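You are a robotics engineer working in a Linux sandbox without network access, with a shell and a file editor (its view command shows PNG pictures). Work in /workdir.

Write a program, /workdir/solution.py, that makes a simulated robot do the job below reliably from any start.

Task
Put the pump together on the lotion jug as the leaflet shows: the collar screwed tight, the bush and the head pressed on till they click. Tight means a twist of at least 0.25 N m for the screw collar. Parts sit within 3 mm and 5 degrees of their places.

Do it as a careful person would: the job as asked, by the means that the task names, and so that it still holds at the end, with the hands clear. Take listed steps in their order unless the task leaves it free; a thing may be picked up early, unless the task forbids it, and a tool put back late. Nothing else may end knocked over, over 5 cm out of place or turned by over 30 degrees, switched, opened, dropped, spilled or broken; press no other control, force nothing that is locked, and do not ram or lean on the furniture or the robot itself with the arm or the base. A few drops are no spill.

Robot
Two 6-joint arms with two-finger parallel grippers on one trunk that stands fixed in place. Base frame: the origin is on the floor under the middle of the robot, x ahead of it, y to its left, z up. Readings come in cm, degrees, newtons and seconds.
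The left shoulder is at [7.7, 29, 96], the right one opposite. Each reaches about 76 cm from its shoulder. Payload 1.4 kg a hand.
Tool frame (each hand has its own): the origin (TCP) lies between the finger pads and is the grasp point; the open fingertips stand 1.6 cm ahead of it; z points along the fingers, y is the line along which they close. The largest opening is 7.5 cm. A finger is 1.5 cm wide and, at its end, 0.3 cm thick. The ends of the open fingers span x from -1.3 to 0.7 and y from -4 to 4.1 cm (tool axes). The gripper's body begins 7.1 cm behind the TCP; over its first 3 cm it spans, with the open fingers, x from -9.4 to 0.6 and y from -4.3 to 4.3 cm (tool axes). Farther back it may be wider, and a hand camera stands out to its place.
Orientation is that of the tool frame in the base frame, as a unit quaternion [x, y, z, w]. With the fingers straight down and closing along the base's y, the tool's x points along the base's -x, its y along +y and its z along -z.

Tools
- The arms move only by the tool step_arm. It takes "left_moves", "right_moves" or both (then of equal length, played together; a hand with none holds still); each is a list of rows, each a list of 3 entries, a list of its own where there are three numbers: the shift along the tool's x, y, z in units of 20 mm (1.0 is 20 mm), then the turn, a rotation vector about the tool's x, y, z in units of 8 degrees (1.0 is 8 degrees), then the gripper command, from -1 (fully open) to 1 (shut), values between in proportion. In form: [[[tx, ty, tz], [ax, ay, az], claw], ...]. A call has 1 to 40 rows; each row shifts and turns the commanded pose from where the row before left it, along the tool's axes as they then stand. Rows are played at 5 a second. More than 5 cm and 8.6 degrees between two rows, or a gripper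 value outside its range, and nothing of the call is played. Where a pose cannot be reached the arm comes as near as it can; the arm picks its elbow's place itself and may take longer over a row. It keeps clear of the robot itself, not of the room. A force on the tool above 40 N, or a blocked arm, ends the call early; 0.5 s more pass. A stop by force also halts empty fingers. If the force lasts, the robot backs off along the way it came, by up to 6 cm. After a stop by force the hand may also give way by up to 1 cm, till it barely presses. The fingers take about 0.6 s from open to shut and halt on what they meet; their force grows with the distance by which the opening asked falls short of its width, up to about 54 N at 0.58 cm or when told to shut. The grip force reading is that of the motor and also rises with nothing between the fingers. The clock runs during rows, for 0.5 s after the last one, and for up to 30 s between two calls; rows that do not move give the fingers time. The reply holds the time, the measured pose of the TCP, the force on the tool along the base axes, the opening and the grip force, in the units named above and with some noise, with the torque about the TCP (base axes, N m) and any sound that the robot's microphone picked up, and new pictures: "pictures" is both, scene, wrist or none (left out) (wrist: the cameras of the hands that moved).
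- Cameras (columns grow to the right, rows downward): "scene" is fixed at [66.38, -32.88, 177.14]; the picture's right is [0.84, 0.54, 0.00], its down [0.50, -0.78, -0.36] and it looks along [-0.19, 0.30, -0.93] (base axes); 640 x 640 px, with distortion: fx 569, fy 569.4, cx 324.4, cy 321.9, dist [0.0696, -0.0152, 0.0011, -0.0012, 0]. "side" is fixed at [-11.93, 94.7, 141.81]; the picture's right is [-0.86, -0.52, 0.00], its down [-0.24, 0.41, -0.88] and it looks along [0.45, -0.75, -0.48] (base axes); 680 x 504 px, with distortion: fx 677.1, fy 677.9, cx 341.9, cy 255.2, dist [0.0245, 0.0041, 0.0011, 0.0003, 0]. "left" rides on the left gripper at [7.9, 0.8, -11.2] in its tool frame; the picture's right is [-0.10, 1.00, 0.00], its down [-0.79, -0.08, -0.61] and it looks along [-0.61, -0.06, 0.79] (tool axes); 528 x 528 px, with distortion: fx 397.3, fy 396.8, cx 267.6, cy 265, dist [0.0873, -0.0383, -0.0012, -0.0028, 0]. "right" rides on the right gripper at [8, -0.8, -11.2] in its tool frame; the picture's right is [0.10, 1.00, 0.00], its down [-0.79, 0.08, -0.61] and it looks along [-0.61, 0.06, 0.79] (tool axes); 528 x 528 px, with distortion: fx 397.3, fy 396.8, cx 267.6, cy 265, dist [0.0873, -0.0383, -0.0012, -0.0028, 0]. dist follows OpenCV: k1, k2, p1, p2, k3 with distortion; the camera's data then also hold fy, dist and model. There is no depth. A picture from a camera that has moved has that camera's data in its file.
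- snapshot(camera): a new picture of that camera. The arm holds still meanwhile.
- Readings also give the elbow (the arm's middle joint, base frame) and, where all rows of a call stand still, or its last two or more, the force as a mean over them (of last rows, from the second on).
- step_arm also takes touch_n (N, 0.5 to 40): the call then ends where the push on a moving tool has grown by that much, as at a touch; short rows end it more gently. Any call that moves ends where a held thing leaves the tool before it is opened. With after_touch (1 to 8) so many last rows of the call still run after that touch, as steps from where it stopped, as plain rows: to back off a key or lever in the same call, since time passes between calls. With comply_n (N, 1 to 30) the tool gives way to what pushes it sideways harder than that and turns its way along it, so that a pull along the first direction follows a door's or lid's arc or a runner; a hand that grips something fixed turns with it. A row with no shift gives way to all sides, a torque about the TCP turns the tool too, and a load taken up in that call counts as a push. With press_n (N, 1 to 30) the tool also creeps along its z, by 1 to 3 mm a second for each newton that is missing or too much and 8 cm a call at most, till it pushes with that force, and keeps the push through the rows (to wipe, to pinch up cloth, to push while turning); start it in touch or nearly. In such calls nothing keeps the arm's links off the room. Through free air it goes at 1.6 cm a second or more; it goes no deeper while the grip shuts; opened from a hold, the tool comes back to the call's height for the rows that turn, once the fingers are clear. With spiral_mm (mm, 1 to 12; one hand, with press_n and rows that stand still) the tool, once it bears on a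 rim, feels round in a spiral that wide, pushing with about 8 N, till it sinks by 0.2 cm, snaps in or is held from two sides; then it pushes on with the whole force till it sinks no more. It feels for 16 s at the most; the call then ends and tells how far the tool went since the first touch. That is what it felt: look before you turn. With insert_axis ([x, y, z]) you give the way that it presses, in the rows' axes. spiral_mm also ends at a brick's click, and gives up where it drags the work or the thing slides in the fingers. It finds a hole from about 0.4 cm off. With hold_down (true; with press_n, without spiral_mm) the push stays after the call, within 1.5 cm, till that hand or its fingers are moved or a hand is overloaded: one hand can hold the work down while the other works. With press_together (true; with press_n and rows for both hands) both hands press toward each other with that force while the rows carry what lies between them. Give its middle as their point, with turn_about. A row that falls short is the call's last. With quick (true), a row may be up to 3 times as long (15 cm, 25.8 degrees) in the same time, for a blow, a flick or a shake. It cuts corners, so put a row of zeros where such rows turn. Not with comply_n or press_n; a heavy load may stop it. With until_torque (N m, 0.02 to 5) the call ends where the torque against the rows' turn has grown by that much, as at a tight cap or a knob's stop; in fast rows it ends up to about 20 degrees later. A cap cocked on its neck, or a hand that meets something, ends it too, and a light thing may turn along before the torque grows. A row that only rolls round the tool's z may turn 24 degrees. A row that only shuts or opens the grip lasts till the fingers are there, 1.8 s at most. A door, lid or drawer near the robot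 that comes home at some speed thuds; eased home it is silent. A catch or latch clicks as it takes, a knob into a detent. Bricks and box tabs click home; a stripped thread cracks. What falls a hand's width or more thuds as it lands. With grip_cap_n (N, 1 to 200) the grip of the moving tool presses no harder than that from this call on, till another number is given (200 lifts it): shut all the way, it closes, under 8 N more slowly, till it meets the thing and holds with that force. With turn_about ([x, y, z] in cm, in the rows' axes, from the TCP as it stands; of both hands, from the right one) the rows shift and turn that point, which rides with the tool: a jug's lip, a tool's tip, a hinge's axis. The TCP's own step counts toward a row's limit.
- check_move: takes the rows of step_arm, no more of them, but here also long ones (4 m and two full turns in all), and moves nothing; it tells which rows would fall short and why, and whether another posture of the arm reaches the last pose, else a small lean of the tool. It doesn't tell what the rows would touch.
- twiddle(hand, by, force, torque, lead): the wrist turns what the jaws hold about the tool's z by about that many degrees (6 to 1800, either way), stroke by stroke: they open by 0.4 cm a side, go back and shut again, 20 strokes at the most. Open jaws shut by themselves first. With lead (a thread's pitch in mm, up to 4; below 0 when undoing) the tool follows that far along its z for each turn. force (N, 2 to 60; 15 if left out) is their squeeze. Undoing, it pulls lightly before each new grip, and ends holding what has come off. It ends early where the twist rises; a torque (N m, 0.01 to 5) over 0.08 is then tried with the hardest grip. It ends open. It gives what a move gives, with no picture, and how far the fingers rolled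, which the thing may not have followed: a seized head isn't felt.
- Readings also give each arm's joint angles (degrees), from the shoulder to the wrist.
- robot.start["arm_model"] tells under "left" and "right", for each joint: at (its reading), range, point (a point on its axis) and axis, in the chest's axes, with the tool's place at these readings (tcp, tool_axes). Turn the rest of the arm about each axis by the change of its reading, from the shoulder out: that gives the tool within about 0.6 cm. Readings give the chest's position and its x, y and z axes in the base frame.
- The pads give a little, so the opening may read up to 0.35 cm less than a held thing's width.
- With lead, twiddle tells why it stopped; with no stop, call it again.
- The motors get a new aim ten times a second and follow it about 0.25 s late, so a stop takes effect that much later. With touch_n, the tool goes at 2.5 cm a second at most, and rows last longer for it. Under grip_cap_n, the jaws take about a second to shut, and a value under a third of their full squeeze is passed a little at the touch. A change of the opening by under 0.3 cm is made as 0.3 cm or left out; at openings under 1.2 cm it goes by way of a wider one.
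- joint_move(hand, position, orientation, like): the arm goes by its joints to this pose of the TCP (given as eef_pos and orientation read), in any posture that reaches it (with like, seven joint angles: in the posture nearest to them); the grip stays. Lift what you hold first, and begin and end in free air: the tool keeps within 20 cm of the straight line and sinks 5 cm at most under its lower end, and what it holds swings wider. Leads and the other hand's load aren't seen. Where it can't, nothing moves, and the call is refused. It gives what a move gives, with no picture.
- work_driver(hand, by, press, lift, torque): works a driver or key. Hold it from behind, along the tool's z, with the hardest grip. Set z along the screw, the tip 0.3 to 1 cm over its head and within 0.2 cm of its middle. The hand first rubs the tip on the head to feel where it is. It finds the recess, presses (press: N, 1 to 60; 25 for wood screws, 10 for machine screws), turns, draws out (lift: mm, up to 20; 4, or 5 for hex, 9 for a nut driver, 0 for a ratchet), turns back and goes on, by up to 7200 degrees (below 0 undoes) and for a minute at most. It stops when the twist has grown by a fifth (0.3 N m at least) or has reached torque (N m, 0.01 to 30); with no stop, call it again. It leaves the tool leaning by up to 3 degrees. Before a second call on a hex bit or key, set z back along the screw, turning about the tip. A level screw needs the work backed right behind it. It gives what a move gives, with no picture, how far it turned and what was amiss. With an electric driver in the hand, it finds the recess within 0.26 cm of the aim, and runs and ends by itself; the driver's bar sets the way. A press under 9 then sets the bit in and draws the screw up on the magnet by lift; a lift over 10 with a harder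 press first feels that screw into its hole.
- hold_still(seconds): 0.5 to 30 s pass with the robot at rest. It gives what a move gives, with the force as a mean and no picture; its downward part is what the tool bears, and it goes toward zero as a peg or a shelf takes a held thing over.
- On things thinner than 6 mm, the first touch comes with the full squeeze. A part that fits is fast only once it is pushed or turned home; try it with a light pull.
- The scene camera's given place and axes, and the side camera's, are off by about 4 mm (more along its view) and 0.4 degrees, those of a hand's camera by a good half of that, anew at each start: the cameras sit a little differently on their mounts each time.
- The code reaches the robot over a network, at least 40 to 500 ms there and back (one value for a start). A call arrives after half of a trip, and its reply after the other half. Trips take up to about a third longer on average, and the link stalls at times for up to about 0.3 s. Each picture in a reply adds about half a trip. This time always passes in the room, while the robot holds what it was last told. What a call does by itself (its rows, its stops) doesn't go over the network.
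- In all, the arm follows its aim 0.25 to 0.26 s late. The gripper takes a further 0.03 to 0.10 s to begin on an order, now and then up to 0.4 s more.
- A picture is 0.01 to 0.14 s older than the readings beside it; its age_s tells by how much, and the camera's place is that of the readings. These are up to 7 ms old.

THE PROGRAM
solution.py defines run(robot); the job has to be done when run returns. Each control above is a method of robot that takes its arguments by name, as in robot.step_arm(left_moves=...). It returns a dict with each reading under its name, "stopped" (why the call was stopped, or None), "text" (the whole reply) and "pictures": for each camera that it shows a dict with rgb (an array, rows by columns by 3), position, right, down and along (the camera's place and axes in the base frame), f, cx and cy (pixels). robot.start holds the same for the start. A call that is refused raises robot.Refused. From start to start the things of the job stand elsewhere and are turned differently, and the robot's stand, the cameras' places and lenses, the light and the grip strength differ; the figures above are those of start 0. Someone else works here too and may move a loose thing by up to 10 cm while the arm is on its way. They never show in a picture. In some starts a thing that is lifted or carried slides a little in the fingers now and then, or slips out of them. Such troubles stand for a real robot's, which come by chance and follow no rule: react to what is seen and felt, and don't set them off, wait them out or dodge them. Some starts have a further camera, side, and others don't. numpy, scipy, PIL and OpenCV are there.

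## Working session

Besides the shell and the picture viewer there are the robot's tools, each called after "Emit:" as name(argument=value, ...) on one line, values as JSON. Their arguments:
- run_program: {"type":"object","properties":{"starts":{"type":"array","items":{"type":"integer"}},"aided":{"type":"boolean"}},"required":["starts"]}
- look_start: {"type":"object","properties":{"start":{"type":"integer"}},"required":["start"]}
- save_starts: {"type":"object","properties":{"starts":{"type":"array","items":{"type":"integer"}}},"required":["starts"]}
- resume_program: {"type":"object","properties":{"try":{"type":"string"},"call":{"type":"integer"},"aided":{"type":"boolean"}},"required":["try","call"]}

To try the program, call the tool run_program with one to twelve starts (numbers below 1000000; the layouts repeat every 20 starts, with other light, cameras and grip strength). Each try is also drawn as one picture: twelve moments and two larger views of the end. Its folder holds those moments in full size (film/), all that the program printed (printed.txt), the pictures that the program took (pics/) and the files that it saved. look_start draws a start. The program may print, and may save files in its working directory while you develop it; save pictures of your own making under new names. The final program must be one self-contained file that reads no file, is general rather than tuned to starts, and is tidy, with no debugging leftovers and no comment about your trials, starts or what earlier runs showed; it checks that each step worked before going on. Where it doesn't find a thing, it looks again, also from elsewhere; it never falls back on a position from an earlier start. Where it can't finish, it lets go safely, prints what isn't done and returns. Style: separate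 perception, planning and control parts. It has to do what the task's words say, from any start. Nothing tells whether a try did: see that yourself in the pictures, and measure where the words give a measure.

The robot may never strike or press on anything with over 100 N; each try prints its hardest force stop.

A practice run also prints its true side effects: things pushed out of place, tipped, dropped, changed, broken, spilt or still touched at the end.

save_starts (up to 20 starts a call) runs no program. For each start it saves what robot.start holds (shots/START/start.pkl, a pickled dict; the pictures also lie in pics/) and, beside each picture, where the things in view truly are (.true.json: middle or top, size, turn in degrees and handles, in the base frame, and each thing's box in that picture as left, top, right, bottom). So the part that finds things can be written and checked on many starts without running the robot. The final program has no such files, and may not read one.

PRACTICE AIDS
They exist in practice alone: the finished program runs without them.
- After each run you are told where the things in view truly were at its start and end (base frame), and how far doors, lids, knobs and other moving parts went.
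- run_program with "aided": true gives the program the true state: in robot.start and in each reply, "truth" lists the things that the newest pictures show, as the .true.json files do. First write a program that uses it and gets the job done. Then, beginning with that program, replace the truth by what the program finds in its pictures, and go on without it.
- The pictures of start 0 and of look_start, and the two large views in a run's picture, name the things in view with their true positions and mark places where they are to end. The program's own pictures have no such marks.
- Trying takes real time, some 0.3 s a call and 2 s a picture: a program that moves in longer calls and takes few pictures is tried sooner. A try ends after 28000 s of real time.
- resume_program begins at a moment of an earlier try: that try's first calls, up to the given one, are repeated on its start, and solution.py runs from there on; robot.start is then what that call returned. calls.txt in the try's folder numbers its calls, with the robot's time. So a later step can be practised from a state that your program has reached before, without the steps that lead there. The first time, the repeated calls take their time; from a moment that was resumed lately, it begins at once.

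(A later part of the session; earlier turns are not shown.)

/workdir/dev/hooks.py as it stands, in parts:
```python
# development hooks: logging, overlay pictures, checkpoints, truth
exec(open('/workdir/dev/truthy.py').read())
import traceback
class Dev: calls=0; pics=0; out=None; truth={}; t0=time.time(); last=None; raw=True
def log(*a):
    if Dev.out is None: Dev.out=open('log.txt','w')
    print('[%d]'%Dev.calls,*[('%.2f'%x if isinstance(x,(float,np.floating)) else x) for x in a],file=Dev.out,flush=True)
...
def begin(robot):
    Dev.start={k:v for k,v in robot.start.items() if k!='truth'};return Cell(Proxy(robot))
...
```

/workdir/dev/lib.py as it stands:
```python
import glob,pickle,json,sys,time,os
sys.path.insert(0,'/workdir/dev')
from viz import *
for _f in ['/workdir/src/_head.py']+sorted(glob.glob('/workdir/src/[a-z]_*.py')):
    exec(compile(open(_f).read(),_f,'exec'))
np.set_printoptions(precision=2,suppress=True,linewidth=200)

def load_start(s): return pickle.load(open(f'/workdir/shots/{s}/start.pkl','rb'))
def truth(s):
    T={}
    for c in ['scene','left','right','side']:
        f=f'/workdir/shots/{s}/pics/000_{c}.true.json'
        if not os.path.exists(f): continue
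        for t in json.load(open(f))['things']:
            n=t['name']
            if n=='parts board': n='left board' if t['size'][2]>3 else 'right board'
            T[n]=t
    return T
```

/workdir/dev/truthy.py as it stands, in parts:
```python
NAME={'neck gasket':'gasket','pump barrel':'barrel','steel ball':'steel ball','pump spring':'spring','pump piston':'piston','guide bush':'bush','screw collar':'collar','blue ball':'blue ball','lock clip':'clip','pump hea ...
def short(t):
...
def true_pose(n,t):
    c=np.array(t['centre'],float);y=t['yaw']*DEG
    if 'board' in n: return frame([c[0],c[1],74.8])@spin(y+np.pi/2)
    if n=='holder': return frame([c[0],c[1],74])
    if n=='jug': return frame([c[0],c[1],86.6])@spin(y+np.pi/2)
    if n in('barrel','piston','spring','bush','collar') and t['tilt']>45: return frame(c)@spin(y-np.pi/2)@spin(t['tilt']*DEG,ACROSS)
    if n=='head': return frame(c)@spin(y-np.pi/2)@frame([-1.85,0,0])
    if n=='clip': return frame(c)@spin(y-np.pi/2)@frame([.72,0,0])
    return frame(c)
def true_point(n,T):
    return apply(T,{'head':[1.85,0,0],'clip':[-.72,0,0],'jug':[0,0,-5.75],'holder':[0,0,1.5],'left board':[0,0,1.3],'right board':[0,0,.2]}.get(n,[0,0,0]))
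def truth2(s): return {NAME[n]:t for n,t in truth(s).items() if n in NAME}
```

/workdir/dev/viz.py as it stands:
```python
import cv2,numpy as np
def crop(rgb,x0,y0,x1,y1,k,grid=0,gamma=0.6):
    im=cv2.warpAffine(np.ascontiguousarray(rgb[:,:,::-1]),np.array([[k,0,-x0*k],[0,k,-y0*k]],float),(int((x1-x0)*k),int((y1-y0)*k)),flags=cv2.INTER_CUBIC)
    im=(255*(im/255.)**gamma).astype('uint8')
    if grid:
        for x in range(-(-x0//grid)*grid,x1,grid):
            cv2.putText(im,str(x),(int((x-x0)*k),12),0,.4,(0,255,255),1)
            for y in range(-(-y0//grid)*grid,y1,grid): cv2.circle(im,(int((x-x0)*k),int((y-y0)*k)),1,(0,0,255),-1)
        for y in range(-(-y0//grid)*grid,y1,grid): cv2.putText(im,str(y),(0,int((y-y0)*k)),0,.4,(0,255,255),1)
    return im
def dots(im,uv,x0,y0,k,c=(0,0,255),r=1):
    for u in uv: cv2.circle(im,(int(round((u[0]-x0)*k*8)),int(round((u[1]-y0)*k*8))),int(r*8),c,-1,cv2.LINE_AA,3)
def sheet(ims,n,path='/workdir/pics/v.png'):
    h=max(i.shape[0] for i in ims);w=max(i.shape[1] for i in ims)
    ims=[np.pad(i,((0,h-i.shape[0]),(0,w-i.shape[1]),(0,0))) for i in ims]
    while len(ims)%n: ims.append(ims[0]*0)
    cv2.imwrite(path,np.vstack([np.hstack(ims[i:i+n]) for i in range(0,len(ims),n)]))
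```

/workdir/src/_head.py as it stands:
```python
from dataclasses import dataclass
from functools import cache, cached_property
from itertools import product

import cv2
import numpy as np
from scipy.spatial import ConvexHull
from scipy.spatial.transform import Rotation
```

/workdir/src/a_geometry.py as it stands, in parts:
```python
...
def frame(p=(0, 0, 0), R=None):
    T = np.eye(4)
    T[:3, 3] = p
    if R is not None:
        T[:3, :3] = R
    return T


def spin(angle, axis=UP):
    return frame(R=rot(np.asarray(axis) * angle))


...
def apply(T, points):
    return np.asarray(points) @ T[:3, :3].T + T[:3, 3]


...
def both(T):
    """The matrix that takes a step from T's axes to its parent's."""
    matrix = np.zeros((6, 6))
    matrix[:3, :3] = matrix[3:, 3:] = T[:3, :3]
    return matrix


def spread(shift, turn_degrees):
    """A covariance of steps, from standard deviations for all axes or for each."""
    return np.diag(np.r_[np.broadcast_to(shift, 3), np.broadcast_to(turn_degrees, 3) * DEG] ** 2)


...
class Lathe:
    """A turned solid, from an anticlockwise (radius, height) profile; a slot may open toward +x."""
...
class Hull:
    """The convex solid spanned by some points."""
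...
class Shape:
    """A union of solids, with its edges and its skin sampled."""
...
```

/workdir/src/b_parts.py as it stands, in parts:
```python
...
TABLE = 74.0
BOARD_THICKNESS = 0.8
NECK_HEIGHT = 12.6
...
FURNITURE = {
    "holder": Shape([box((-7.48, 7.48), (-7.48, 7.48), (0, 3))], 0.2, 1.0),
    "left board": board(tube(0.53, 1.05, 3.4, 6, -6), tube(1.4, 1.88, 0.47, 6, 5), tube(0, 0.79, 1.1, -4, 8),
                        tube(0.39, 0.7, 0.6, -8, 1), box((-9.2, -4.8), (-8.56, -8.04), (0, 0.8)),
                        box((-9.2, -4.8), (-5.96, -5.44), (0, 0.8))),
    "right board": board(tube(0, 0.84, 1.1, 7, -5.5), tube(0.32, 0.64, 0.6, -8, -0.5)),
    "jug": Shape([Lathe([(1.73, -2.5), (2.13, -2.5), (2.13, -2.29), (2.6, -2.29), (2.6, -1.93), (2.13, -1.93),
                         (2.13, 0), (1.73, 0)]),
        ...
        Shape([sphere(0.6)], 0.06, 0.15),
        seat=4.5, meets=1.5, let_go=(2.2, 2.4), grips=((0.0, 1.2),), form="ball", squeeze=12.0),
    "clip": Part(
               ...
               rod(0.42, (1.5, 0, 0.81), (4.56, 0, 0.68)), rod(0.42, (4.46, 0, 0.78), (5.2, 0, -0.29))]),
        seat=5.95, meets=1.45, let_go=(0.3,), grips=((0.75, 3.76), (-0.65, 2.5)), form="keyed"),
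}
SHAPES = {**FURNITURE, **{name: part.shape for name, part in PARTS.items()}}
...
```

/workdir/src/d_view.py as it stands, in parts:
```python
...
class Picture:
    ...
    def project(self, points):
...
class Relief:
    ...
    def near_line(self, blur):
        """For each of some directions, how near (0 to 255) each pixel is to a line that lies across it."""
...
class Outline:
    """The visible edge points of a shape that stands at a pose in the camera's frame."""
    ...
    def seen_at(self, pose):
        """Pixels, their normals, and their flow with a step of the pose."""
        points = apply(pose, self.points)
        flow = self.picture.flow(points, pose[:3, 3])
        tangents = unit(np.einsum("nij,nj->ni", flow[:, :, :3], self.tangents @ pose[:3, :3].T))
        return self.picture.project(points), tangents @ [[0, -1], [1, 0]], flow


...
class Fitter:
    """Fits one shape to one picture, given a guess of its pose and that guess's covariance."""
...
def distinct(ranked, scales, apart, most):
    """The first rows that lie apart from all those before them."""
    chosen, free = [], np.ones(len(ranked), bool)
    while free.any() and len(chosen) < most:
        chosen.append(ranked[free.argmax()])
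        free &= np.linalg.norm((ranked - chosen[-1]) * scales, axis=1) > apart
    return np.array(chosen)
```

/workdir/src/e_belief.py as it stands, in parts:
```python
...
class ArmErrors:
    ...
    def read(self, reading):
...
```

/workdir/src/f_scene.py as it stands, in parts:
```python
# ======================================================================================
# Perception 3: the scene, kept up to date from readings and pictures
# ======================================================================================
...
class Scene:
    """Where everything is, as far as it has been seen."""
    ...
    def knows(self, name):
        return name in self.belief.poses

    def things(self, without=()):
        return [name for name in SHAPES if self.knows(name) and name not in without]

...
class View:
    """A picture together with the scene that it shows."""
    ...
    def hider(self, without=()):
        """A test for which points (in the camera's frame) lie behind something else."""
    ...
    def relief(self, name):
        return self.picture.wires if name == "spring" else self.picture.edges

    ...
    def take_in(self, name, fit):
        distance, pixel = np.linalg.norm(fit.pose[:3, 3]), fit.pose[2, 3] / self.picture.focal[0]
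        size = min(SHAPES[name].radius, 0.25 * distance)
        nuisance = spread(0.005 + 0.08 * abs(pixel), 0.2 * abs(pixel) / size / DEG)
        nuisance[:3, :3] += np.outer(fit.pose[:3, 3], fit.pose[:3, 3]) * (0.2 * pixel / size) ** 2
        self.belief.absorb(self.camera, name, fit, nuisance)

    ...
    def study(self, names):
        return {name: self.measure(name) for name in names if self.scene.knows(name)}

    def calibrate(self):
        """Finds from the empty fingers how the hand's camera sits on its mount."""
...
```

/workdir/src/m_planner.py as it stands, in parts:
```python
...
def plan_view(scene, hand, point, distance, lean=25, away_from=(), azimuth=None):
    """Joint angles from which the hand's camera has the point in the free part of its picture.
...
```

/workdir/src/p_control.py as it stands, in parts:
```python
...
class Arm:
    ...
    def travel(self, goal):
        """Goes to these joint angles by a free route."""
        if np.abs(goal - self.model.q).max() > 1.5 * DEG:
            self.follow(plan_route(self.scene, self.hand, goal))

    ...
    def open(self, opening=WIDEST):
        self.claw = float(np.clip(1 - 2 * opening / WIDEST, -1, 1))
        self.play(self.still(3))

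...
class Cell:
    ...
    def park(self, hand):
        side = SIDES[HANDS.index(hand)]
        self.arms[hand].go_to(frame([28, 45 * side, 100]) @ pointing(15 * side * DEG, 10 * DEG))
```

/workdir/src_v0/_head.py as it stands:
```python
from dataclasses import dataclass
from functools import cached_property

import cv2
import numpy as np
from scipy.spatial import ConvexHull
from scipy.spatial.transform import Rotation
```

```bash
cd /workdir && python - <<'EOF'
p='/workdir/src/b_parts.py';s=open(p).read()
s=s.replace('''    "jug": Shape([Lathe(''','''    "leaflet": Shape([Hull([(x, y, z) for x, z in ((-9.65, 0), (9.65, 0), (3.8, 26.5)) for y in (-21, 21)])], 0.4, 3.0),
    "jug": Shape([Lathe(''')
s=s.replace("seat=4.5, meets=1.5, let_go=(2.2, 2.4)","seat=5.2, meets=0.8, let_go=(1.4, 1.55, 1.7)")
s=s.replace("seat=5.95, meets=1.45, let_go=(0.3,)","seat=6.12, meets=1.3, let_go=(0.7,)")
open(p,'w').write(s)
EOF
cat > src/g_finder.py <<'EOF'
# ======================================================================================
# Perception 4: finding things whose place is not known
# ======================================================================================

def line_score(relief, pixels, normals, weights, blur):
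    """How well outlines (rows of pixels) lie on the picture's lines, from 0 to 1."""
    layer = np.round(np.arctan2(normals[:, 1], normals[:, 0]) / np.pi * BINS).astype(int) % BINS
    nearness = relief.near_line(blur)
    spots = np.clip(pixels + 0.5, 0, np.array(nearness.shape[:0:-1]) - 1).astype(np.int32)
    return nearness[layer, spots[..., 1], spots[..., 0]] @ (weights / weights.sum() / 255)


def find_furniture(view, name, height, xs, ys):
    """Searches a range of the table for a thing that stands about square to the robot."""
    back, hidden, ranked = inv(view.pose), view.hider([name]), []
    middle = np.array([np.mean(xs), np.mean(ys), height])
    shifts = np.array(list(product(np.arange(*xs, 0.7), np.arange(*ys, 0.7), [height]))) - middle
    for yaw in np.arange(-21, 22, 3) * DEG:
        pose = back @ frame(middle) @ spin(yaw)
        outline = Outline(view.picture, SHAPES[name], pose, lambda points: np.zeros(len(points), bool), 120)
        if len(outline) > 20:
            pixels = view.picture.project(apply(pose, outline.points) + (shifts @ back[:3, :3].T)[:, None])
            scores = line_score(view.picture.edges, pixels, outline.seen_at(pose)[1], outline.weights, 2)
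            ranked += [(-scores[k], *(middle + shifts[k]), yaw) for k in np.argsort(-scores)[:8]]
    best, slack = (0.5, None), spread((0.6, 0.6, 0.02), (0.02, 0.02, 2.5))
    for _, *place, yaw in distinct(np.array(sorted(ranked)), [0, 1, 1, 0, 12], 1.5, 4):
        guess = back @ frame(place) @ spin(yaw)
        doubt = both(guess) @ slack @ both(guess).T + np.diag([0, 0, 0.6 ** 2, 0, 0, 0])
        fit = Fitter(view.picture, view.picture.edges, SHAPES[name], guess, doubt, hidden).best()
        if fit.support > best[0] and fit.share_seen > 0.3:
            best = (fit.support, fit, frame(place) @ spin(yaw))
    if best[1] is not None:
        view.belief.put(name, best[2], spread((3, 3, 0.01), (0.01, 0.01, 5)))
        view.take_in(name, best[1])
    return best[1] is not None


def find_workplace(view):
    """Finds the jug in its holder, then the boards and the leaflet around it."""
    scene = view.scene
    if not scene.knows("jug") and not find_furniture(view, "jug", TABLE + NECK_HEIGHT, (30, 62), (-22, 22)):
        return False
    x, y = scene.pose("jug")[:2, 3]
    for name, height, xs, ys in (("holder", 0, (-1.5, 1.5), (-1.5, 1.5)), ("leaflet", 0, (25, 45), (-12, 12)),
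                                 ("left board", BOARD_THICKNESS, (-14, 16), (16, 44)),
                                 ("right board", BOARD_THICKNESS, (-14, 16), (-44, -16))):
        if not scene.knows(name):
            find_furniture(view, name, TABLE + height, np.add(xs, x), np.add(ys, y))
    return all(map(scene.knows, FURNITURE))
EOF
cat > dev/t9.py <<'EOF'
import sys;sys.path.insert(0,'/workdir/dev')
from lib import *
exec(open('/workdir/dev/truthy.py').read())
for s in list(range(20))+list(range(100,120)):
    st=load_start(s);T={**truth2(s%20),**truth2(s%20+100),**truth2(s)};sc=Scene(st);t0=time.time();v=View(sc,'scene',st['pictures']['scene']);find_workplace(v)
    f=lambda n:(n[:5]+' '+('%.2f '%v.fit(n).support+('%.1f'%np.linalg.norm((true_point(n,sc.pose(n))-T[n]['centre'])[:2]) if n in T else '(%.0f %.0f)'%tuple((sc.pose(n)-sc.pose('jug'))[:2,3])) if sc.knows(n) else 'MISSING'))
    print(s,'%.1fs'%(time.time()-t0),' | '.join(map(f,FURNITURE)),[np.round(np.subtract(T[n]['centre'],T['jug']['centre'])[:2]).tolist() for n in('left board','right board') if 'jug' in T and n in T and s<20])
EOF
OMP_NUM_THREADS=1 python dev/t9.py
```

```text
0 2.2s holde 0.73 1.1 | left  0.73 1.2 | right 0.86 1.1 | leafl 0.48 (37 6) | jug 0.89 1.0 [[-0.0, 24.0], [-2.0, -27.0]]
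1 2.1s holde 0.92 (0 -0) | left  0.70 0.1 | right 0.82 0.5 | leafl 0.89 (38 5) | jug 0.93 (0 0) []
2 2.1s holde 0.65 1.5 | left  0.72 0.9 | right 0.85 1.0 | leafl 0.57 (36 3) | jug 0.84 0.6 [[-2.0, 25.0], [-0.0, -28.0]]
3 2.1s holde 0.85 (0 0) | left  0.76 0.6 | right 0.86 0.5 | leafl 0.72 (31 -13) | jug 0.87 (0 0) []
4 2.1s holde 0.91 (0 0) | left  0.75 0.7 | right 0.86 0.9 | leafl 0.60 (37 -1) | jug 0.91 (0 0) []
5 2.0s holde 0.86 0.4 | left  0.61 0.4 | right 0.78 0.6 | leafl 0.88 (34 -1) | jug 0.83 0.3 [[-1.0, 29.0], [0.0, -29.0]]
6 2.1s holde 0.69 0.7 | left  0.72 0.4 | right 0.83 1.0 | leafl 0.91 (37 3) | jug 0.63 0.7 [[1.0, 33.0], [6.0, -30.0]]
7 2.1s holde 0.92 0.4 | left  0.74 0.1 | right 0.82 0.7 | leafl 0.90 (39 -11) | jug 0.84 0.4 [[3.0, 31.0], [0.0, -29.0]]
8 1.9s holde 0.69 0.4 | left  0.77 0.8 | right 0.81 0.4 | leafl 0.90 (39 -9) | jug 0.93 0.5 [[-1.0, 31.0], [-0.0, -33.0]]
9 2.1s holde 0.92 0.6 | left  0.71 0.7 | right 0.85 0.9 | leafl 0.89 (37 -5) | jug 0.82 0.8 [[-2.0, 31.0], [-0.0, -26.0]]
10 0.6s holde MISSING | left  MISSING | right MISSING | leafl MISSING | jug MISSING [[0.0, 32.0], [1.0, -29.0]]
11 1.6s holde 0.92 (0 -0) | left  0.71 1.5 | right 0.80 1.3 | leafl 0.92 (31 12) | jug 0.94 (0 0) []
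12 2.1s holde 0.87 0.2 | left  0.71 0.2 | right 0.83 0.4 | leafl 0.87 (39 4) | jug 0.53 0.1 [[1.0, 26.0], [-2.0, -28.0]]
13 2.1s holde 0.74 1.7 | left  0.65 1.8 | right 0.86 1.9 | leafl 0.76 (36 5) | jug 0.92 1.6 [[4.0, 30.0], [5.0, -29.0]]
14 1.8s holde 0.64 1.2 | left  0.70 1.5 | right 0.76 1.3 | leafl 0.70 (36 -5) | jug 0.87 1.2 [[2.0, 33.0], [-1.0, -28.0]]
15 2.0s holde 0.93 0.6 | left  0.64 0.4 | right 0.74 1.0 | leafl 0.72 (41 -10) | jug 0.88 0.7 [[2.0, 33.0], [6.0, -26.0]]
16 1.9s holde 0.78 0.8 | left  0.64 0.9 | right 0.79 1.0 | leafl 0.62 (37 -3) | jug 0.83 0.8 [[0.0, 27.0], [0.0, -29.0]]
17 1.8s holde 0.60 0.9 | left  0.74 0.6 | right 0.77 0.8 | leafl 0.58 (39 -4) | jug 0.72 0.6 [[-1.0, 29.0], [-1.0, -28.0]]
18 1.8s holde 0.92 0.7 | left  0.69 0.4 | right 0.86 0.9 | leafl 0.84 (33 1) | jug 0.92 0.6 [[0.0, 25.0], [-2.0, -28.0]]
19 1.7s holde 0.78 0.2 | left  0.69 (-0 26) | right 0.88 0.5 | leafl 0.86 (35 14) | jug 0.87 0.2 [[-1.0, -28.0]]
100 1.9s holde 0.89 1.0 | left  0.68 1.5 | right 0.85 0.9 | leafl 0.61 (37 6) | jug 0.87 1.0 []
101 1.8s holde 0.83 (0 -0) | left  0.77 0.3 | right 0.85 0.3 | leafl 0.89 (38 5) | jug 0.89 (0 0) []
102 1.9s holde 0.65 1.6 | left  0.67 0.1 | right 0.86 0.2 | leafl 0.69 (32 -14) | jug 0.70 0.2 []
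103 1.7s holde 0.78 (0 0) | left  0.71 0.3 | right 0.89 0.5 | leafl 0.87 (31 -13) | jug 0.87 (0 0) []
104 1.8s holde 0.85 (0 0) | left  0.75 0.4 | right 0.84 0.4 | leafl 0.76 (37 -1) | jug 0.82 (0 0) []
105 1.9s holde 0.81 1.4 | left  0.78 1.6 | right 0.83 1.7 | leafl 0.56 (33 -1) | jug 0.93 1.4 []
106 1.8s holde 0.87 0.2 | left  0.70 0.4 | right 0.82 0.6 | leafl 0.89 (37 3) | jug 0.88 0.3 []
107 1.9s holde 0.76 0.9 | left  0.58 1.1 | right 0.79 0.9 | leafl 0.72 (38 -11) | jug 0.88 0.9 []
108 1.8s holde 0.92 0.4 | left  0.76 0.5 | right 0.87 0.5 | leafl 0.76 (39 -9) | jug 0.91 0.3 []
109 2.0s holde 0.71 0.6 | left  0.75 0.8 | right 0.83 0.7 | leafl 0.69 (37 -4) | jug 0.58 0.6 []
110 0.6s holde MISSING | left  MISSING | right MISSING | leafl MISSING | jug MISSING []
111 1.8s holde 0.90 (0 -0) | left  0.71 0.2 | right 0.78 0.5 | leafl 0.80 (31 12) | jug 0.89 (0 0) []
112 1.7s holde 0.86 0.2 | left  0.67 0.3 | right 0.87 0.5 | leafl 0.89 (39 4) | jug 0.89 0.2 []
113 1.9s holde 0.83 0.5 | left  0.74 0.5 | right 0.79 0.4 | leafl 0.72 (36 5) | jug 0.91 0.4 []
114 2.0s holde 0.82 1.0 | left  0.73 0.7 | right 0.90 1.1 | leafl 0.71 (35 -5) | jug 0.89 0.9 []
115 1.7s holde 0.82 0.3 | left  0.66 0.1 | right 0.89 0.5 | leafl 0.76 (41 -10) | jug 0.87 0.4 []
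116 1.8s holde 0.72 0.7 | left  0.68 0.7 | right 0.83 1.1 | leafl 0.78 (37 -4) | jug 0.93 0.7 []
117 1.9s holde 0.68 1.0 | left  0.67 1.1 | right 0.87 1.1 | leafl 0.89 (38 -4) | jug 0.85 0.9 []
118 1.8s holde 0.91 1.3 | left  0.76 1.6 | right 0.90 1.0 | leafl 0.76 (38 1) | jug 0.98 1.3 []
119 1.8s holde 0.88 0.3 | left  0.75 (-0 26) | right 0.88 0.5 | leafl 0.78 (33 13) | jug 0.91 0.4 []
```

```bash
cd /workdir && sed -i 's/("leaflet", 0, (25, 45), (-12, 12))/("leaflet", 0, (27, 45), (-18, 18))/' src/g_finder.py && sed -i "s/'left board':'left board'/'leaflet':'leaflet','left board':'left board'/; s/    if n=='holder': return/    if n=='leaflet': return frame([c[0],c[1],74])@spin(y+np.pi\/2)\n    if n=='holder': return/; s/'holder':\[0,0,1.5\]/'holder':[0,0,1.5],'leaflet':[0,0,13.25]/" dev/truthy.py && cat > solution.py <<'EOF'
exec(open('/workdir/dev/lib.py').read());exec(compile(open('/workdir/dev/hooks.py').read(),'hooks','exec'))
def run(robot):
    L=[]
    try:
        cell=begin(robot);sc=cell.scene;Dev.raw=False
        def look(h):
            r=cell.robot.snapshot(camera=h);L.append((h,r['pictures'][h],{k:v for k,v in Dev.last.items() if k not in('pictures','truth')}));return View(sc,h,r['pictures'][h])
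        for h in HANDS: cell.park(h)
        for h in HANDS: log('calibrate',h,look(h).calibrate())
        log(find_workplace(look('scene')))
        for h,side in zip(HANDS,SIDES):
            b=sc.pose(h+' board')[:3,3]
            for p,d,lean in ((apply(sc.pose('jug'),[0,0,-2]),26,15),(b+[11,-5*side,0],32,10),(b,30,0),(b+[-6,5*side,0],26,0)):
                cell.arms[h].travel(plan_view(sc,h,p,d,lean=lean))
                look(h).study(sc.things())
            cell.park(h)
    except Exception: log(traceback.format_exc())
    pickle.dump((Dev.start,L,Dev.truth),open('survey.pkl','wb'))
EOF
```

```text
(no output)
```

Emit:
run_program(starts=[201,202,203,205,208,210,211,212,215,216,217,218], aided=true)

```text
start 201: the program ran to its end; ended at 40 s after 23 calls; force stops 0; side effects: none; picture: runs/019_start201/film.png
truly, at the start (base frame, cm): neck gasket middle [45.5, 12.4, 75.7], turned -81.0 degrees; pump barrel middle [38.0, 27.2, 76.5], turned 72.0 degrees; steel ball middle [51.3, 31.7, 75.5], turned -58.0 degrees; pump spring middle [58.5, 29.9, 77.0], turned 47.0 degrees; pump piston middle [51.4, 8.1, 78.3], turned 15.0 degrees; blue ball middle [56.3, -46.8, 75.4], turned -99.0 degrees; lock clip middle [55.4, -37.9, 75.8], turned 166.0 degrees; guide bush middle [56.7, -30.4, 75.7], turned 63.0 degrees; screw collar middle [62.0, -24.9, 75.8], turned -103.0 degrees; pump head middle [45.5, -39.9, 76.2], turned 84.0 degrees; parts board middle [57.1, -37.4, 75.0], turned -104.0 degrees; parts board middle [51.3, 20.4, 76.1], turned -81.0 degrees
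truly, at the end (base frame, cm): neck gasket middle [45.5, 12.4, 75.7], turned -81.0 degrees; pump barrel middle [38.0, 27.2, 76.5], turned 72.0 degrees; steel ball middle [51.3, 31.7, 75.5], turned -58.0 degrees; pump spring middle [58.5, 29.9, 77.0], turned 47.0 degrees; pump piston middle [51.4, 8.1, 78.3], turned 15.0 degrees; blue ball middle [56.3, -46.8, 75.4], turned -99.0 degrees; lock clip middle [55.4, -37.9, 75.8], turned 166.0 degrees; guide bush middle [56.7, -30.4, 75.7], turned 63.0 degrees; screw collar middle [62.0, -24.9, 75.8], turned -103.0 degrees; pump head middle [45.5, -39.9, 76.2], turned 84.0 degrees; parts board middle [57.1, -37.4, 75.0], turned -104.0 degrees; parts board middle [51.3, 20.4, 76.1], turned -81.0 degrees

start 202: the program ran to its end; ended at 45 s after 23 calls; force stops 0; side effects: none; picture: runs/019_start202/film.png
truly, at the start (base frame, cm): neck gasket middle [28.4, 20.2, 75.7], turned -94.0 degrees; pump barrel middle [49.9, 37.2, 76.4], turned 31.0 degrees; steel ball middle [31.0, 30.6, 75.5], turned -147.0 degrees; pump spring middle [48.3, 28.8, 77.0], turned 16.0 degrees; pump piston middle [37.7, 27.1, 78.3], turned -4.0 degrees; blue ball middle [32.9, -26.8, 75.4], turned 0.0 degrees; lock clip middle [35.5, -32.3, 75.8], turned 159.0 degrees; guide bush middle [36.9, -11.2, 75.6], turned 178.0 degrees; screw collar middle [29.3, -18.8, 75.9], turned 73.0 degrees; pump head middle [44.2, -31.2, 76.2], turned 54.0 degrees; lotion jug middle [37.5, 2.0, 80.9], turned -90.0 degrees; parts board middle [35.9, 26.6, 76.1], turned -94.0 degrees; jug holder middle [37.5, 2.0, 75.5], turned -90.0 degrees; parts board middle [37.4, -26.0, 75.0], turned -97.0 degrees
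truly, at the end (base frame, cm): neck gasket middle [28.4, 20.2, 75.7], turned -94.0 degrees; pump barrel middle [49.9, 37.2, 76.4], turned 31.0 degrees; steel ball middle [31.0, 30.6, 75.5], turned -147.0 degrees; pump spring middle [48.3, 28.8, 77.0], turned 16.0 degrees; pump piston middle [37.7, 27.1, 78.3], turned -4.0 degrees; blue ball middle [32.9, -26.8, 75.4], turned 0.0 degrees; lock clip middle [35.5, -32.3, 75.8], turned 159.0 degrees; guide bush middle [36.9, -11.2, 75.6], turned 178.0 degrees; screw collar middle [29.3, -18.8, 75.9], turned 73.0 degrees; pump head middle [44.2, -31.2, 76.2], turned 54.0 degrees; parts board middle [35.9, 26.6, 76.1], turned -94.0 degrees; parts board middle [37.4, -26.0, 75.0], turned -97.0 degrees

start 203: the program ran to its end; ended at 41 s after 23 calls; force stops 0; side effects: none; picture: runs/019_start203/film.png
truly, at the start (base frame, cm): neck gasket middle [38.2, 20.4, 75.7], turned -91.0 degrees; pump barrel middle [69.6, 33.0, 75.7], turned 173.0 degrees; steel ball middle [57.3, 38.2, 75.5], turned -23.0 degrees; pump spring middle [34.1, 31.2, 77.0], turned -97.0 degrees; pump piston middle [49.0, 37.6, 78.3], turned 34.0 degrees; blue ball middle [53.8, -35.6, 75.4], turned -73.0 degrees; lock clip middle [39.3, -39.7, 75.8], turned -52.0 degrees; guide bush middle [52.7, -18.2, 74.9], turned 100.0 degrees; screw collar middle [42.9, -26.7, 75.9], turned 25.0 degrees; pump head middle [50.1, -43.2, 76.2], turned -46.0 degrees; lotion jug middle [47.5, -3.0, 80.9], turned -90.0 degrees; parts board middle [45.3, 27.3, 76.1], turned -91.0 degrees; parts board middle [46.1, -34.3, 75.0], turned -88.0 degrees; jug holder middle [47.5, -3.0, 75.5], turned -90.0 degrees
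truly, at the end (base frame, cm): neck gasket middle [38.2, 20.4, 75.7], turned -91.0 degrees; pump barrel middle [69.6, 33.0, 75.7], turned 173.0 degrees; steel ball middle [57.3, 38.2, 75.5], turned -23.0 degrees; pump spring middle [34.1, 31.2, 77.0], turned -97.0 degrees; pump piston middle [49.0, 37.6, 78.3], turned 34.0 degrees; blue ball middle [53.8, -35.6, 75.4], turned -73.0 degrees; lock clip middle [39.3, -39.7, 75.8], turned -52.0 degrees; guide bush middle [52.7, -18.2, 74.9], turned 100.0 degrees; screw collar middle [42.9, -26.7, 75.9], turned 25.0 degrees; pump head middle [50.1, -43.2, 76.2], turned -46.0 degrees; parts board middle [46.1, -34.3, 75.0], turned -88.0 degrees; parts board middle [45.3, 27.3, 76.1], turned -91.0 degrees

start 205: the program ran to its end; ended at 39 s after 23 calls; force stops 0; side effects: none; picture: runs/019_start205/film.png
truly, at the start (base frame, cm): neck gasket middle [34.0, 29.9, 75.7], turned -96.0 degrees; pump barrel middle [57.2, 43.8, 75.8], turned 76.0 degrees; steel ball middle [37.2, 40.6, 75.5], turned 71.0 degrees; pump spring middle [50.5, 19.8, 75.2], turned 173.0 degrees; pump piston middle [39.6, 33.7, 78.3], turned -108.0 degrees; blue ball middle [37.9, -17.2, 75.4], turned -177.0 degrees; lock clip middle [45.3, -21.7, 75.8], turned 95.0 degrees; guide bush middle [28.6, -20.5, 75.5], turned 81.0 degrees; screw collar middle [55.5, -34.2, 75.7], turned 176.0 degrees; pump head middle [55.6, -22.5, 75.4], turned -87.0 degrees; lotion jug middle [42.5, 7.0, 80.9], turned -90.0 degrees; parts board middle [41.7, 36.1, 76.1], turned -96.0 degrees; jug holder middle [42.5, 7.0, 75.5], turned -90.0 degrees; parts board middle [43.0, -22.2, 75.0], turned -92.0 degrees
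truly, at the end (base frame, cm): neck gasket middle [34.0, 29.9, 75.7], turned -96.0 degrees; pump barrel middle [57.2, 43.8, 75.8], turned 76.0 degrees; steel ball middle [37.2, 40.6, 75.5], turned 71.0 degrees; pump spring middle [50.5, 19.8, 75.2], turned 173.0 degrees; pump piston middle [39.6, 33.7, 78.3], turned -108.0 degrees; blue ball middle [37.9, -17.2, 75.4], turned -177.0 degrees; lock clip middle [45.3, -21.7, 75.8], turned 95.0 degrees; guide bush middle [28.6, -20.5, 75.5], turned 81.0 degrees; screw collar middle [55.5, -34.2, 75.7], turned 176.0 degrees; pump head middle [55.6, -22.5, 75.4], turned -87.0 degrees; parts board middle [41.7, 36.1, 76.1], turned -96.0 degrees; parts board middle [43.0, -22.2, 75.0], turned -92.0 degrees

start 208: the program ran to its end; ended at 42 s after 23 calls; force stops 0; side effects: none; picture: runs/019_start208/film.png
truly, at the start (base frame, cm): neck gasket middle [44.9, 20.8, 75.7], turned -86.0 degrees; pump barrel middle [76.9, 30.4, 75.7], turned 159.0 degrees; steel ball middle [62.5, 22.9, 75.5], turned -8.0 degrees; pump spring middle [49.6, 28.0, 77.0], turned -166.0 degrees; pump piston middle [40.5, 35.2, 78.3], turned 40.0 degrees; blue ball middle [41.4, -39.3, 75.4], turned -84.0 degrees; lock clip middle [50.3, -30.3, 75.8], turned -150.0 degrees; guide bush middle [40.0, -34.5, 75.7], turned -76.0 degrees; screw collar middle [40.6, -26.2, 75.8], turned -41.0 degrees; pump head middle [68.5, -35.4, 75.3], turned 114.0 degrees; lotion jug middle [52.5, -3.0, 80.9], turned -90.0 degrees; jug holder middle [52.5, -3.0, 75.5], turned -90.0 degrees; parts board middle [52.2, -35.6, 75.0], turned -104.0 degrees; parts board middle [51.4, 28.2, 76.1], turned -86.0 degrees
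truly, at the end (base frame, cm): neck gasket middle [44.9, 20.8, 75.7], turned -86.0 degrees; pump barrel middle [76.9, 30.4, 75.7], turned 159.0 degrees; steel ball middle [62.5, 22.9, 75.5], turned -8.0 degrees; pump spring middle [49.6, 28.0, 77.0], turned -166.0 degrees; pump piston middle [40.5, 35.2, 78.3], turned 40.0 degrees; blue ball middle [41.4, -39.3, 75.4], turned -84.0 degrees; lock clip middle [50.3, -30.3, 75.8], turned -150.0 degrees; guide bush middle [40.0, -34.5, 75.7], turned -76.0 degrees; screw collar middle [40.6, -26.2, 75.8], turned -41.0 degrees; pump head middle [68.5, -35.4, 75.3], turned 114.0 degrees; parts board middle [52.2, -35.6, 75.0], turned -104.0 degrees; parts board middle [51.4, 28.2, 76.1], turned -86.0 degrees

start 210: the program ran to its end; ended at 46 s after 23 calls; force stops 0; side effects: none; picture: runs/019_start210/film.png
truly, at the start (base frame, cm): neck gasket middle [29.5, 18.5, 75.7], turned -100.0 degrees; pump barrel middle [46.9, 18.6, 76.4], turned 60.0 degrees; steel ball middle [40.5, 24.6, 75.5], turned 129.0 degrees; pump spring middle [43.6, 32.9, 77.0], turned 96.0 degrees; pump piston middle [44.6, 10.3, 78.3], turned 119.0 degrees; blue ball middle [34.5, -34.5, 75.4], turned 44.0 degrees; lock clip middle [34.1, -40.5, 75.8], turned -152.0 degrees; guide bush middle [27.1, -30.8, 75.7], turned -11.0 degrees; screw collar middle [30.8, -48.9, 75.9], turned 134.0 degrees; pump head middle [51.1, -42.9, 76.2], turned 136.0 degrees; lotion jug middle [37.5, -8.0, 80.9], turned -90.0 degrees; parts board middle [38.2, -36.9, 75.0], turned -86.0 degrees; jug holder middle [37.5, -8.0, 75.5], turned -90.0 degrees; parts board middle [37.6, 24.2, 76.1], turned -100.0 degrees; leaflet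 middle [69.7, -5.9, 87.3], turned -86.0 degrees
truly, at the end (base frame, cm): neck gasket middle [29.5, 18.5, 75.7], turned -100.0 degrees; pump barrel middle [46.9, 18.6, 76.4], turned 60.0 degrees; steel ball middle [40.5, 24.6, 75.5], turned 129.0 degrees; pump spring middle [43.6, 32.9, 77.0], turned 96.0 degrees; pump piston middle [44.6, 10.3, 78.3], turned 119.0 degrees; blue ball middle [34.5, -34.5, 75.4], turned 44.0 degrees; lock clip middle [34.1, -40.5, 75.8], turned -152.0 degrees; guide bush middle [27.1, -30.8, 75.7], turned -11.0 degrees; screw collar middle [30.8, -48.9, 75.9], turned 134.0 degrees; pump head middle [51.1, -42.9, 76.2], turned 136.0 degrees; parts board middle [38.2, -36.9, 75.0], turned -86.0 degrees; parts board middle [37.6, 24.2, 76.1], turned -100.0 degrees; lotion jug middle [37.5, -8.0, 80.9], turned -90.0 degrees

start 211: the program ran to its end; ended at 46 s after 23 calls; force stops 0; side effects: none; picture: runs/019_start211/film.png
truly, at the start (base frame, cm): neck gasket middle [47.3, 19.1, 75.7], turned -85.0 degrees; pump barrel middle [64.9, 14.8, 76.4], turned -143.0 degrees; steel ball middle [53.7, 12.7, 74.7], turned 162.0 degrees; pump spring middle [37.5, 32.3, 75.2], turned -74.0 degrees; pump piston middle [43.8, 32.2, 78.3], turned 109.0 degrees; blue ball middle [62.8, -39.5, 75.4], turned 171.0 degrees; lock clip middle [66.5, -34.5, 75.3], turned -7.0 degrees; guide bush middle [41.8, -17.9, 75.3], turned -86.0 degrees; screw collar middle [38.5, -39.6, 75.7], turned -5.0 degrees; pump head middle [53.1, -37.2, 76.2], turned 19.0 degrees; lotion jug middle [52.5, -3.0, 80.9], turned -90.0 degrees; jug holder middle [52.5, -3.0, 75.5], turned -90.0 degrees; parts board middle [52.5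, -32.0, 75.0], turned -90.0 degrees; parts board middle [53.7, 26.6, 76.1], turned -85.0 degrees
truly, at the end (base frame, cm): neck gasket middle [47.3, 19.1, 75.7], turned -85.0 degrees; pump barrel middle [64.9, 14.8, 76.4], turned -143.0 degrees; steel ball middle [53.7, 12.7, 74.7], turned 162.0 degrees; pump spring middle [37.5, 32.3, 75.2], turned -74.0 degrees; pump piston middle [43.8, 32.2, 78.3], turned 109.0 degrees; blue ball middle [62.8, -39.5, 75.4], turned 171.0 degrees; lock clip middle [66.5, -34.5, 75.3], turned -7.0 degrees; guide bush middle [41.8, -17.9, 75.3], turned -86.0 degrees; screw collar middle [38.5, -39.6, 75.7], turned -5.0 degrees; pump head middle [53.1, -37.2, 76.2], turned 19.0 degrees; parts board middle [52.5, -32.0, 75.0], turned -90.0 degrees; parts board middle [53.7, 26.6, 76.1], turned -85.0 degrees

start 212: the program ran to its end; ended at 41 s after 23 calls; force stops 0; side effects: none; picture: runs/019_start212/film.png
truly, at the start (base frame, cm): neck gasket middle [41.2, 11.5, 75.7], turned -96.0 degrees; pump barrel middle [48.2, 20.6, 76.5], turned 64.0 degrees; steel ball middle [50.0, 14.4, 75.5], turned -95.0 degrees; pump spring middle [62.6, 2.4, 75.2], turned -108.0 degrees; pump piston middle [61.4, 28.0, 78.3], turned 124.0 degrees; blue ball middle [35.8, -43.7, 75.4], turned -63.0 degrees; lock clip middle [52.1, -33.4, 75.8], turned 80.0 degrees; guide bush middle [36.0, -26.5, 75.7], turned -35.0 degrees; screw collar middle [47.6, -24.6, 75.9], turned -170.0 degrees; pump head middle [45.3, -42.2, 76.2], turned 156.0 degrees; parts board middle [45.8, -36.5, 75.0], turned -93.0 degrees; parts board middle [48.9, 17.8, 76.1], turned -96.0 degrees
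truly, at the end (base frame, cm): neck gasket middle [41.2, 11.5, 75.7], turned -96.0 degrees; pump barrel middle [48.2, 20.6, 76.5], turned 64.0 degrees; steel ball middle [50.0, 14.4, 75.5], turned -95.0 degrees; pump spring middle [62.6, 2.4, 75.2], turned -108.0 degrees; pump piston middle [61.4, 28.0, 78.3], turned 124.0 degrees; blue ball middle [35.8, -43.7, 75.4], turned -63.0 degrees; lock clip middle [52.1, -33.4, 75.8], turned 80.0 degrees; guide bush middle [36.0, -26.5, 75.7], turned -35.0 degrees; screw collar middle [47.6, -24.6, 75.9], turned -170.0 degrees; pump head middle [45.3, -42.2, 76.2], turned 156.0 degrees; parts board middle [45.8, -36.5, 75.0], turned -93.0 degrees; parts board middle [48.9, 17.8, 76.1], turned -96.0 degrees

start 215: the program ran to its end; ended at 40 s after 23 calls; force stops 0; side effects: none; picture: runs/019_start215/film.png
truly, at the start (base frame, cm): neck gasket middle [41.7, 18.0, 75.7], turned -94.0 degrees; pump barrel middle [62.6, 29.4, 76.4], turned 122.0 degrees; steel ball middle [59.9, 20.0, 75.5], turned -21.0 degrees; pump spring middle [46.2, 7.2, 76.2], turned -152.0 degrees; pump piston middle [43.3, 28.1, 78.3], turned -73.0 degrees; blue ball middle [51.9, -40.3, 75.4], turned 175.0 degrees; lock clip middle [54.8, -44.7, 75.8], turned 4.0 degrees; guide bush middle [44.0, -23.2, 75.7], turned -1.0 degrees; screw collar middle [56.0, -25.4, 75.9], turned -94.0 degrees; pump head middle [61.5, -45.3, 76.2], turned 18.0 degrees; parts board middle [49.1, 24.6, 76.1], turned -94.0 degrees; parts board middle [53.5, -33.9, 75.0], turned -94.0 degrees
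truly, at the end (base frame, cm): neck gasket middle [41.7, 18.0, 75.7], turned -94.0 degrees; pump barrel middle [62.6, 29.4, 76.4], turned 122.0 degrees; steel ball middle [59.9, 20.0, 75.5], turned -21.0 degrees; pump spring middle [46.2, 7.2, 76.2], turned -152.0 degrees; pump piston middle [43.3, 28.1, 78.3], turned -73.0 degrees; blue ball middle [51.9, -40.3, 75.4], turned 175.0 degrees; lock clip middle [54.8, -44.7, 75.8], turned 4.0 degrees; guide bush middle [44.0, -23.2, 75.7], turned -1.0 degrees; screw collar middle [56.0, -25.4, 75.9], turned -94.0 degrees; pump head middle [61.5, -45.3, 76.2], turned 18.0 degrees; parts board middle [53.5, -33.9, 75.0], turned -94.0 degrees; parts board middle [49.1, 24.6, 76.1], turned -94.0 degrees

start 216: the program ran to its end; ended at 44 s after 23 calls; force stops 0; side effects: none; picture: runs/019_start216/film.png
truly, at the start (base frame, cm): neck gasket middle [35.4, 17.3, 75.7], turned -94.0 degrees; pump barrel middle [53.9, 15.9, 76.4], turned 122.0 degrees; steel ball middle [48.4, 33.9, 75.5], turned 108.0 degrees; pump spring middle [35.8, 31.6, 77.0], turned -80.0 degrees; pump piston middle [61.4, 34.0, 75.1], turned 85.0 degrees; blue ball middle [32.4, -38.4, 75.4], turned -112.0 degrees; lock clip middle [35.9, -27.5, 75.8], turned -15.0 degrees; guide bush middle [45.2, -20.7, 75.7], turned 122.0 degrees; screw collar middle [29.4, -31.3, 75.9], turned -173.0 degrees; pump head middle [58.3, -33.7, 75.4], turned -177.0 degrees; lotion jug middle [42.5, -3.0, 80.9], turned -90.0 degrees; jug holder middle [42.5, -3.0, 75.5], turned -90.0 degrees; parts board middle [42.8, 23.8, 76.1], turned -94.0 degrees; parts board middle [42.5, -32.0, 75.0], turned -90.0 degrees
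truly, at the end (base frame, cm): neck gasket middle [35.4, 17.3, 75.7], turned -94.0 degrees; pump barrel middle [53.9, 15.9, 76.4], turned 122.0 degrees; steel ball middle [48.4, 33.9, 75.5], turned 108.0 degrees; pump spring middle [35.8, 31.6, 77.0], turned -80.0 degrees; pump piston middle [61.4, 34.0, 75.1], turned 85.0 degrees; blue ball middle [32.4, -38.4, 75.4], turned -112.0 degrees; lock clip middle [35.9, -27.5, 75.8], turned -15.0 degrees; guide bush middle [45.2, -20.7, 75.7], turned 122.0 degrees; screw collar middle [29.4, -31.3, 75.9], turned -173.0 degrees; pump head middle [58.3, -33.7, 75.4], turned -177.0 degrees; parts board middle [42.5, -32.0, 75.0], turned -90.0 degrees; parts board middle [42.8, 23.8, 76.1], turned -94.0 degrees

start 217: the program ran to its end; ended at 44 s after 23 calls; force stops 0; side effects: none; picture: runs/019_start217/film.png
truly, at the start (base frame, cm): neck gasket middle [33.1, 25.3, 75.7], turned -100.0 degrees; pump barrel middle [40.0, 33.8, 76.5], turned -18.0 degrees; steel ball middle [53.0, 17.4, 74.7], turned -32.0 degrees; pump spring middle [30.5, 34.4, 77.0], turned -170.0 degrees; pump piston middle [30.1, 39.7, 78.3], turned 9.0 degrees; blue ball middle [32.7, -35.0, 75.4], turned -111.0 degrees; lock clip middle [33.5, -30.9, 75.8], turned 115.0 degrees; guide bush middle [35.1, -12.0, 75.5], turned 31.0 degrees; screw collar middle [49.5, -19.8, 75.9], turned 18.0 degrees; pump head middle [53.7, -31.1, 76.2], turned -109.0 degrees; lotion jug middle [42.5, 2.0, 80.9], turned -90.0 degrees; jug holder middle [42.5, 2.0, 75.5], turned -90.0 degrees; parts board middle [41.2, 31.0, 76.1], turned -100.0 degrees; parts board middle [41.7, -25.9, 75.0], turned -84.0 degrees
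truly, at the end (base frame, cm): neck gasket middle [33.1, 25.3, 75.7], turned -100.0 degrees; pump barrel middle [40.0, 33.8, 76.5], turned -18.0 degrees; steel ball middle [53.0, 17.4, 74.7], turned -32.0 degrees; pump spring middle [30.5, 34.4, 77.0], turned -170.0 degrees; pump piston middle [30.1, 39.7, 78.3], turned 9.0 degrees; blue ball middle [32.7, -35.0, 75.4], turned -111.0 degrees; lock clip middle [33.5, -30.9, 75.8], turned 115.0 degrees; guide bush middle [35.1, -12.0, 75.5], turned 31.0 degrees; screw collar middle [49.5, -19.8, 75.9], turned 18.0 degrees; pump head middle [53.7, -31.1, 76.2], turned -109.0 degrees; parts board middle [41.2, 31.0, 76.1], turned -100.0 degrees; parts board middle [41.7, -25.9, 75.0], turned -84.0 degrees

start 218: the program ran to its end; ended at 42 s after 23 calls; force stops 0; side effects: none; picture: runs/019_start218/film.png
truly, at the start (base frame, cm): neck gasket middle [45.4, 5.2, 75.7], turned -93.0 degrees; pump barrel middle [50.9, 29.3, 75.8], turned -53.0 degrees; steel ball middle [62.4, 20.5, 75.5], turned 137.0 degrees; pump spring middle [54.1, 12.7, 77.0], turned 165.0 degrees; pump piston middle [42.4, 19.1, 78.3], turned -91.0 degrees; blue ball middle [52.1, -39.2, 75.4], turned -5.0 degrees; lock clip middle [64.4, -49.0, 75.6], turned 111.0 degrees; guide bush middle [41.8, -31.3, 75.7], turned 89.0 degrees; screw collar middle [49.6, -30.8, 75.9], turned 12.0 degrees; pump head middle [46.5, -42.3, 76.2], turned 153.0 degrees; parts board middle [50.2, -40.8, 75.0], turned -85.0 degrees
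truly, at the end (base frame, cm): neck gasket middle [45.4, 5.2, 75.7], turned -93.0 degrees; pump barrel middle [50.9, 29.3, 75.8], turned -53.0 degrees; steel ball middle [62.4, 20.5, 75.5], turned 137.0 degrees; pump spring middle [54.1, 12.7, 77.0], turned 165.0 degrees; pump piston middle [42.4, 19.1, 78.3], turned -91.0 degrees; blue ball middle [52.1, -39.2, 75.4], turned -5.0 degrees; lock clip middle [64.4, -49.0, 75.6], turned 111.0 degrees; guide bush middle [41.8, -31.3, 75.7], turned 89.0 degrees; screw collar middle [49.6, -30.8, 75.9], turned 12.0 degrees; pump head middle [46.5, -42.3, 76.2], turned 153.0 degrees; parts board middle [50.2, -40.8, 75.0], turned -85.0 degrees
```

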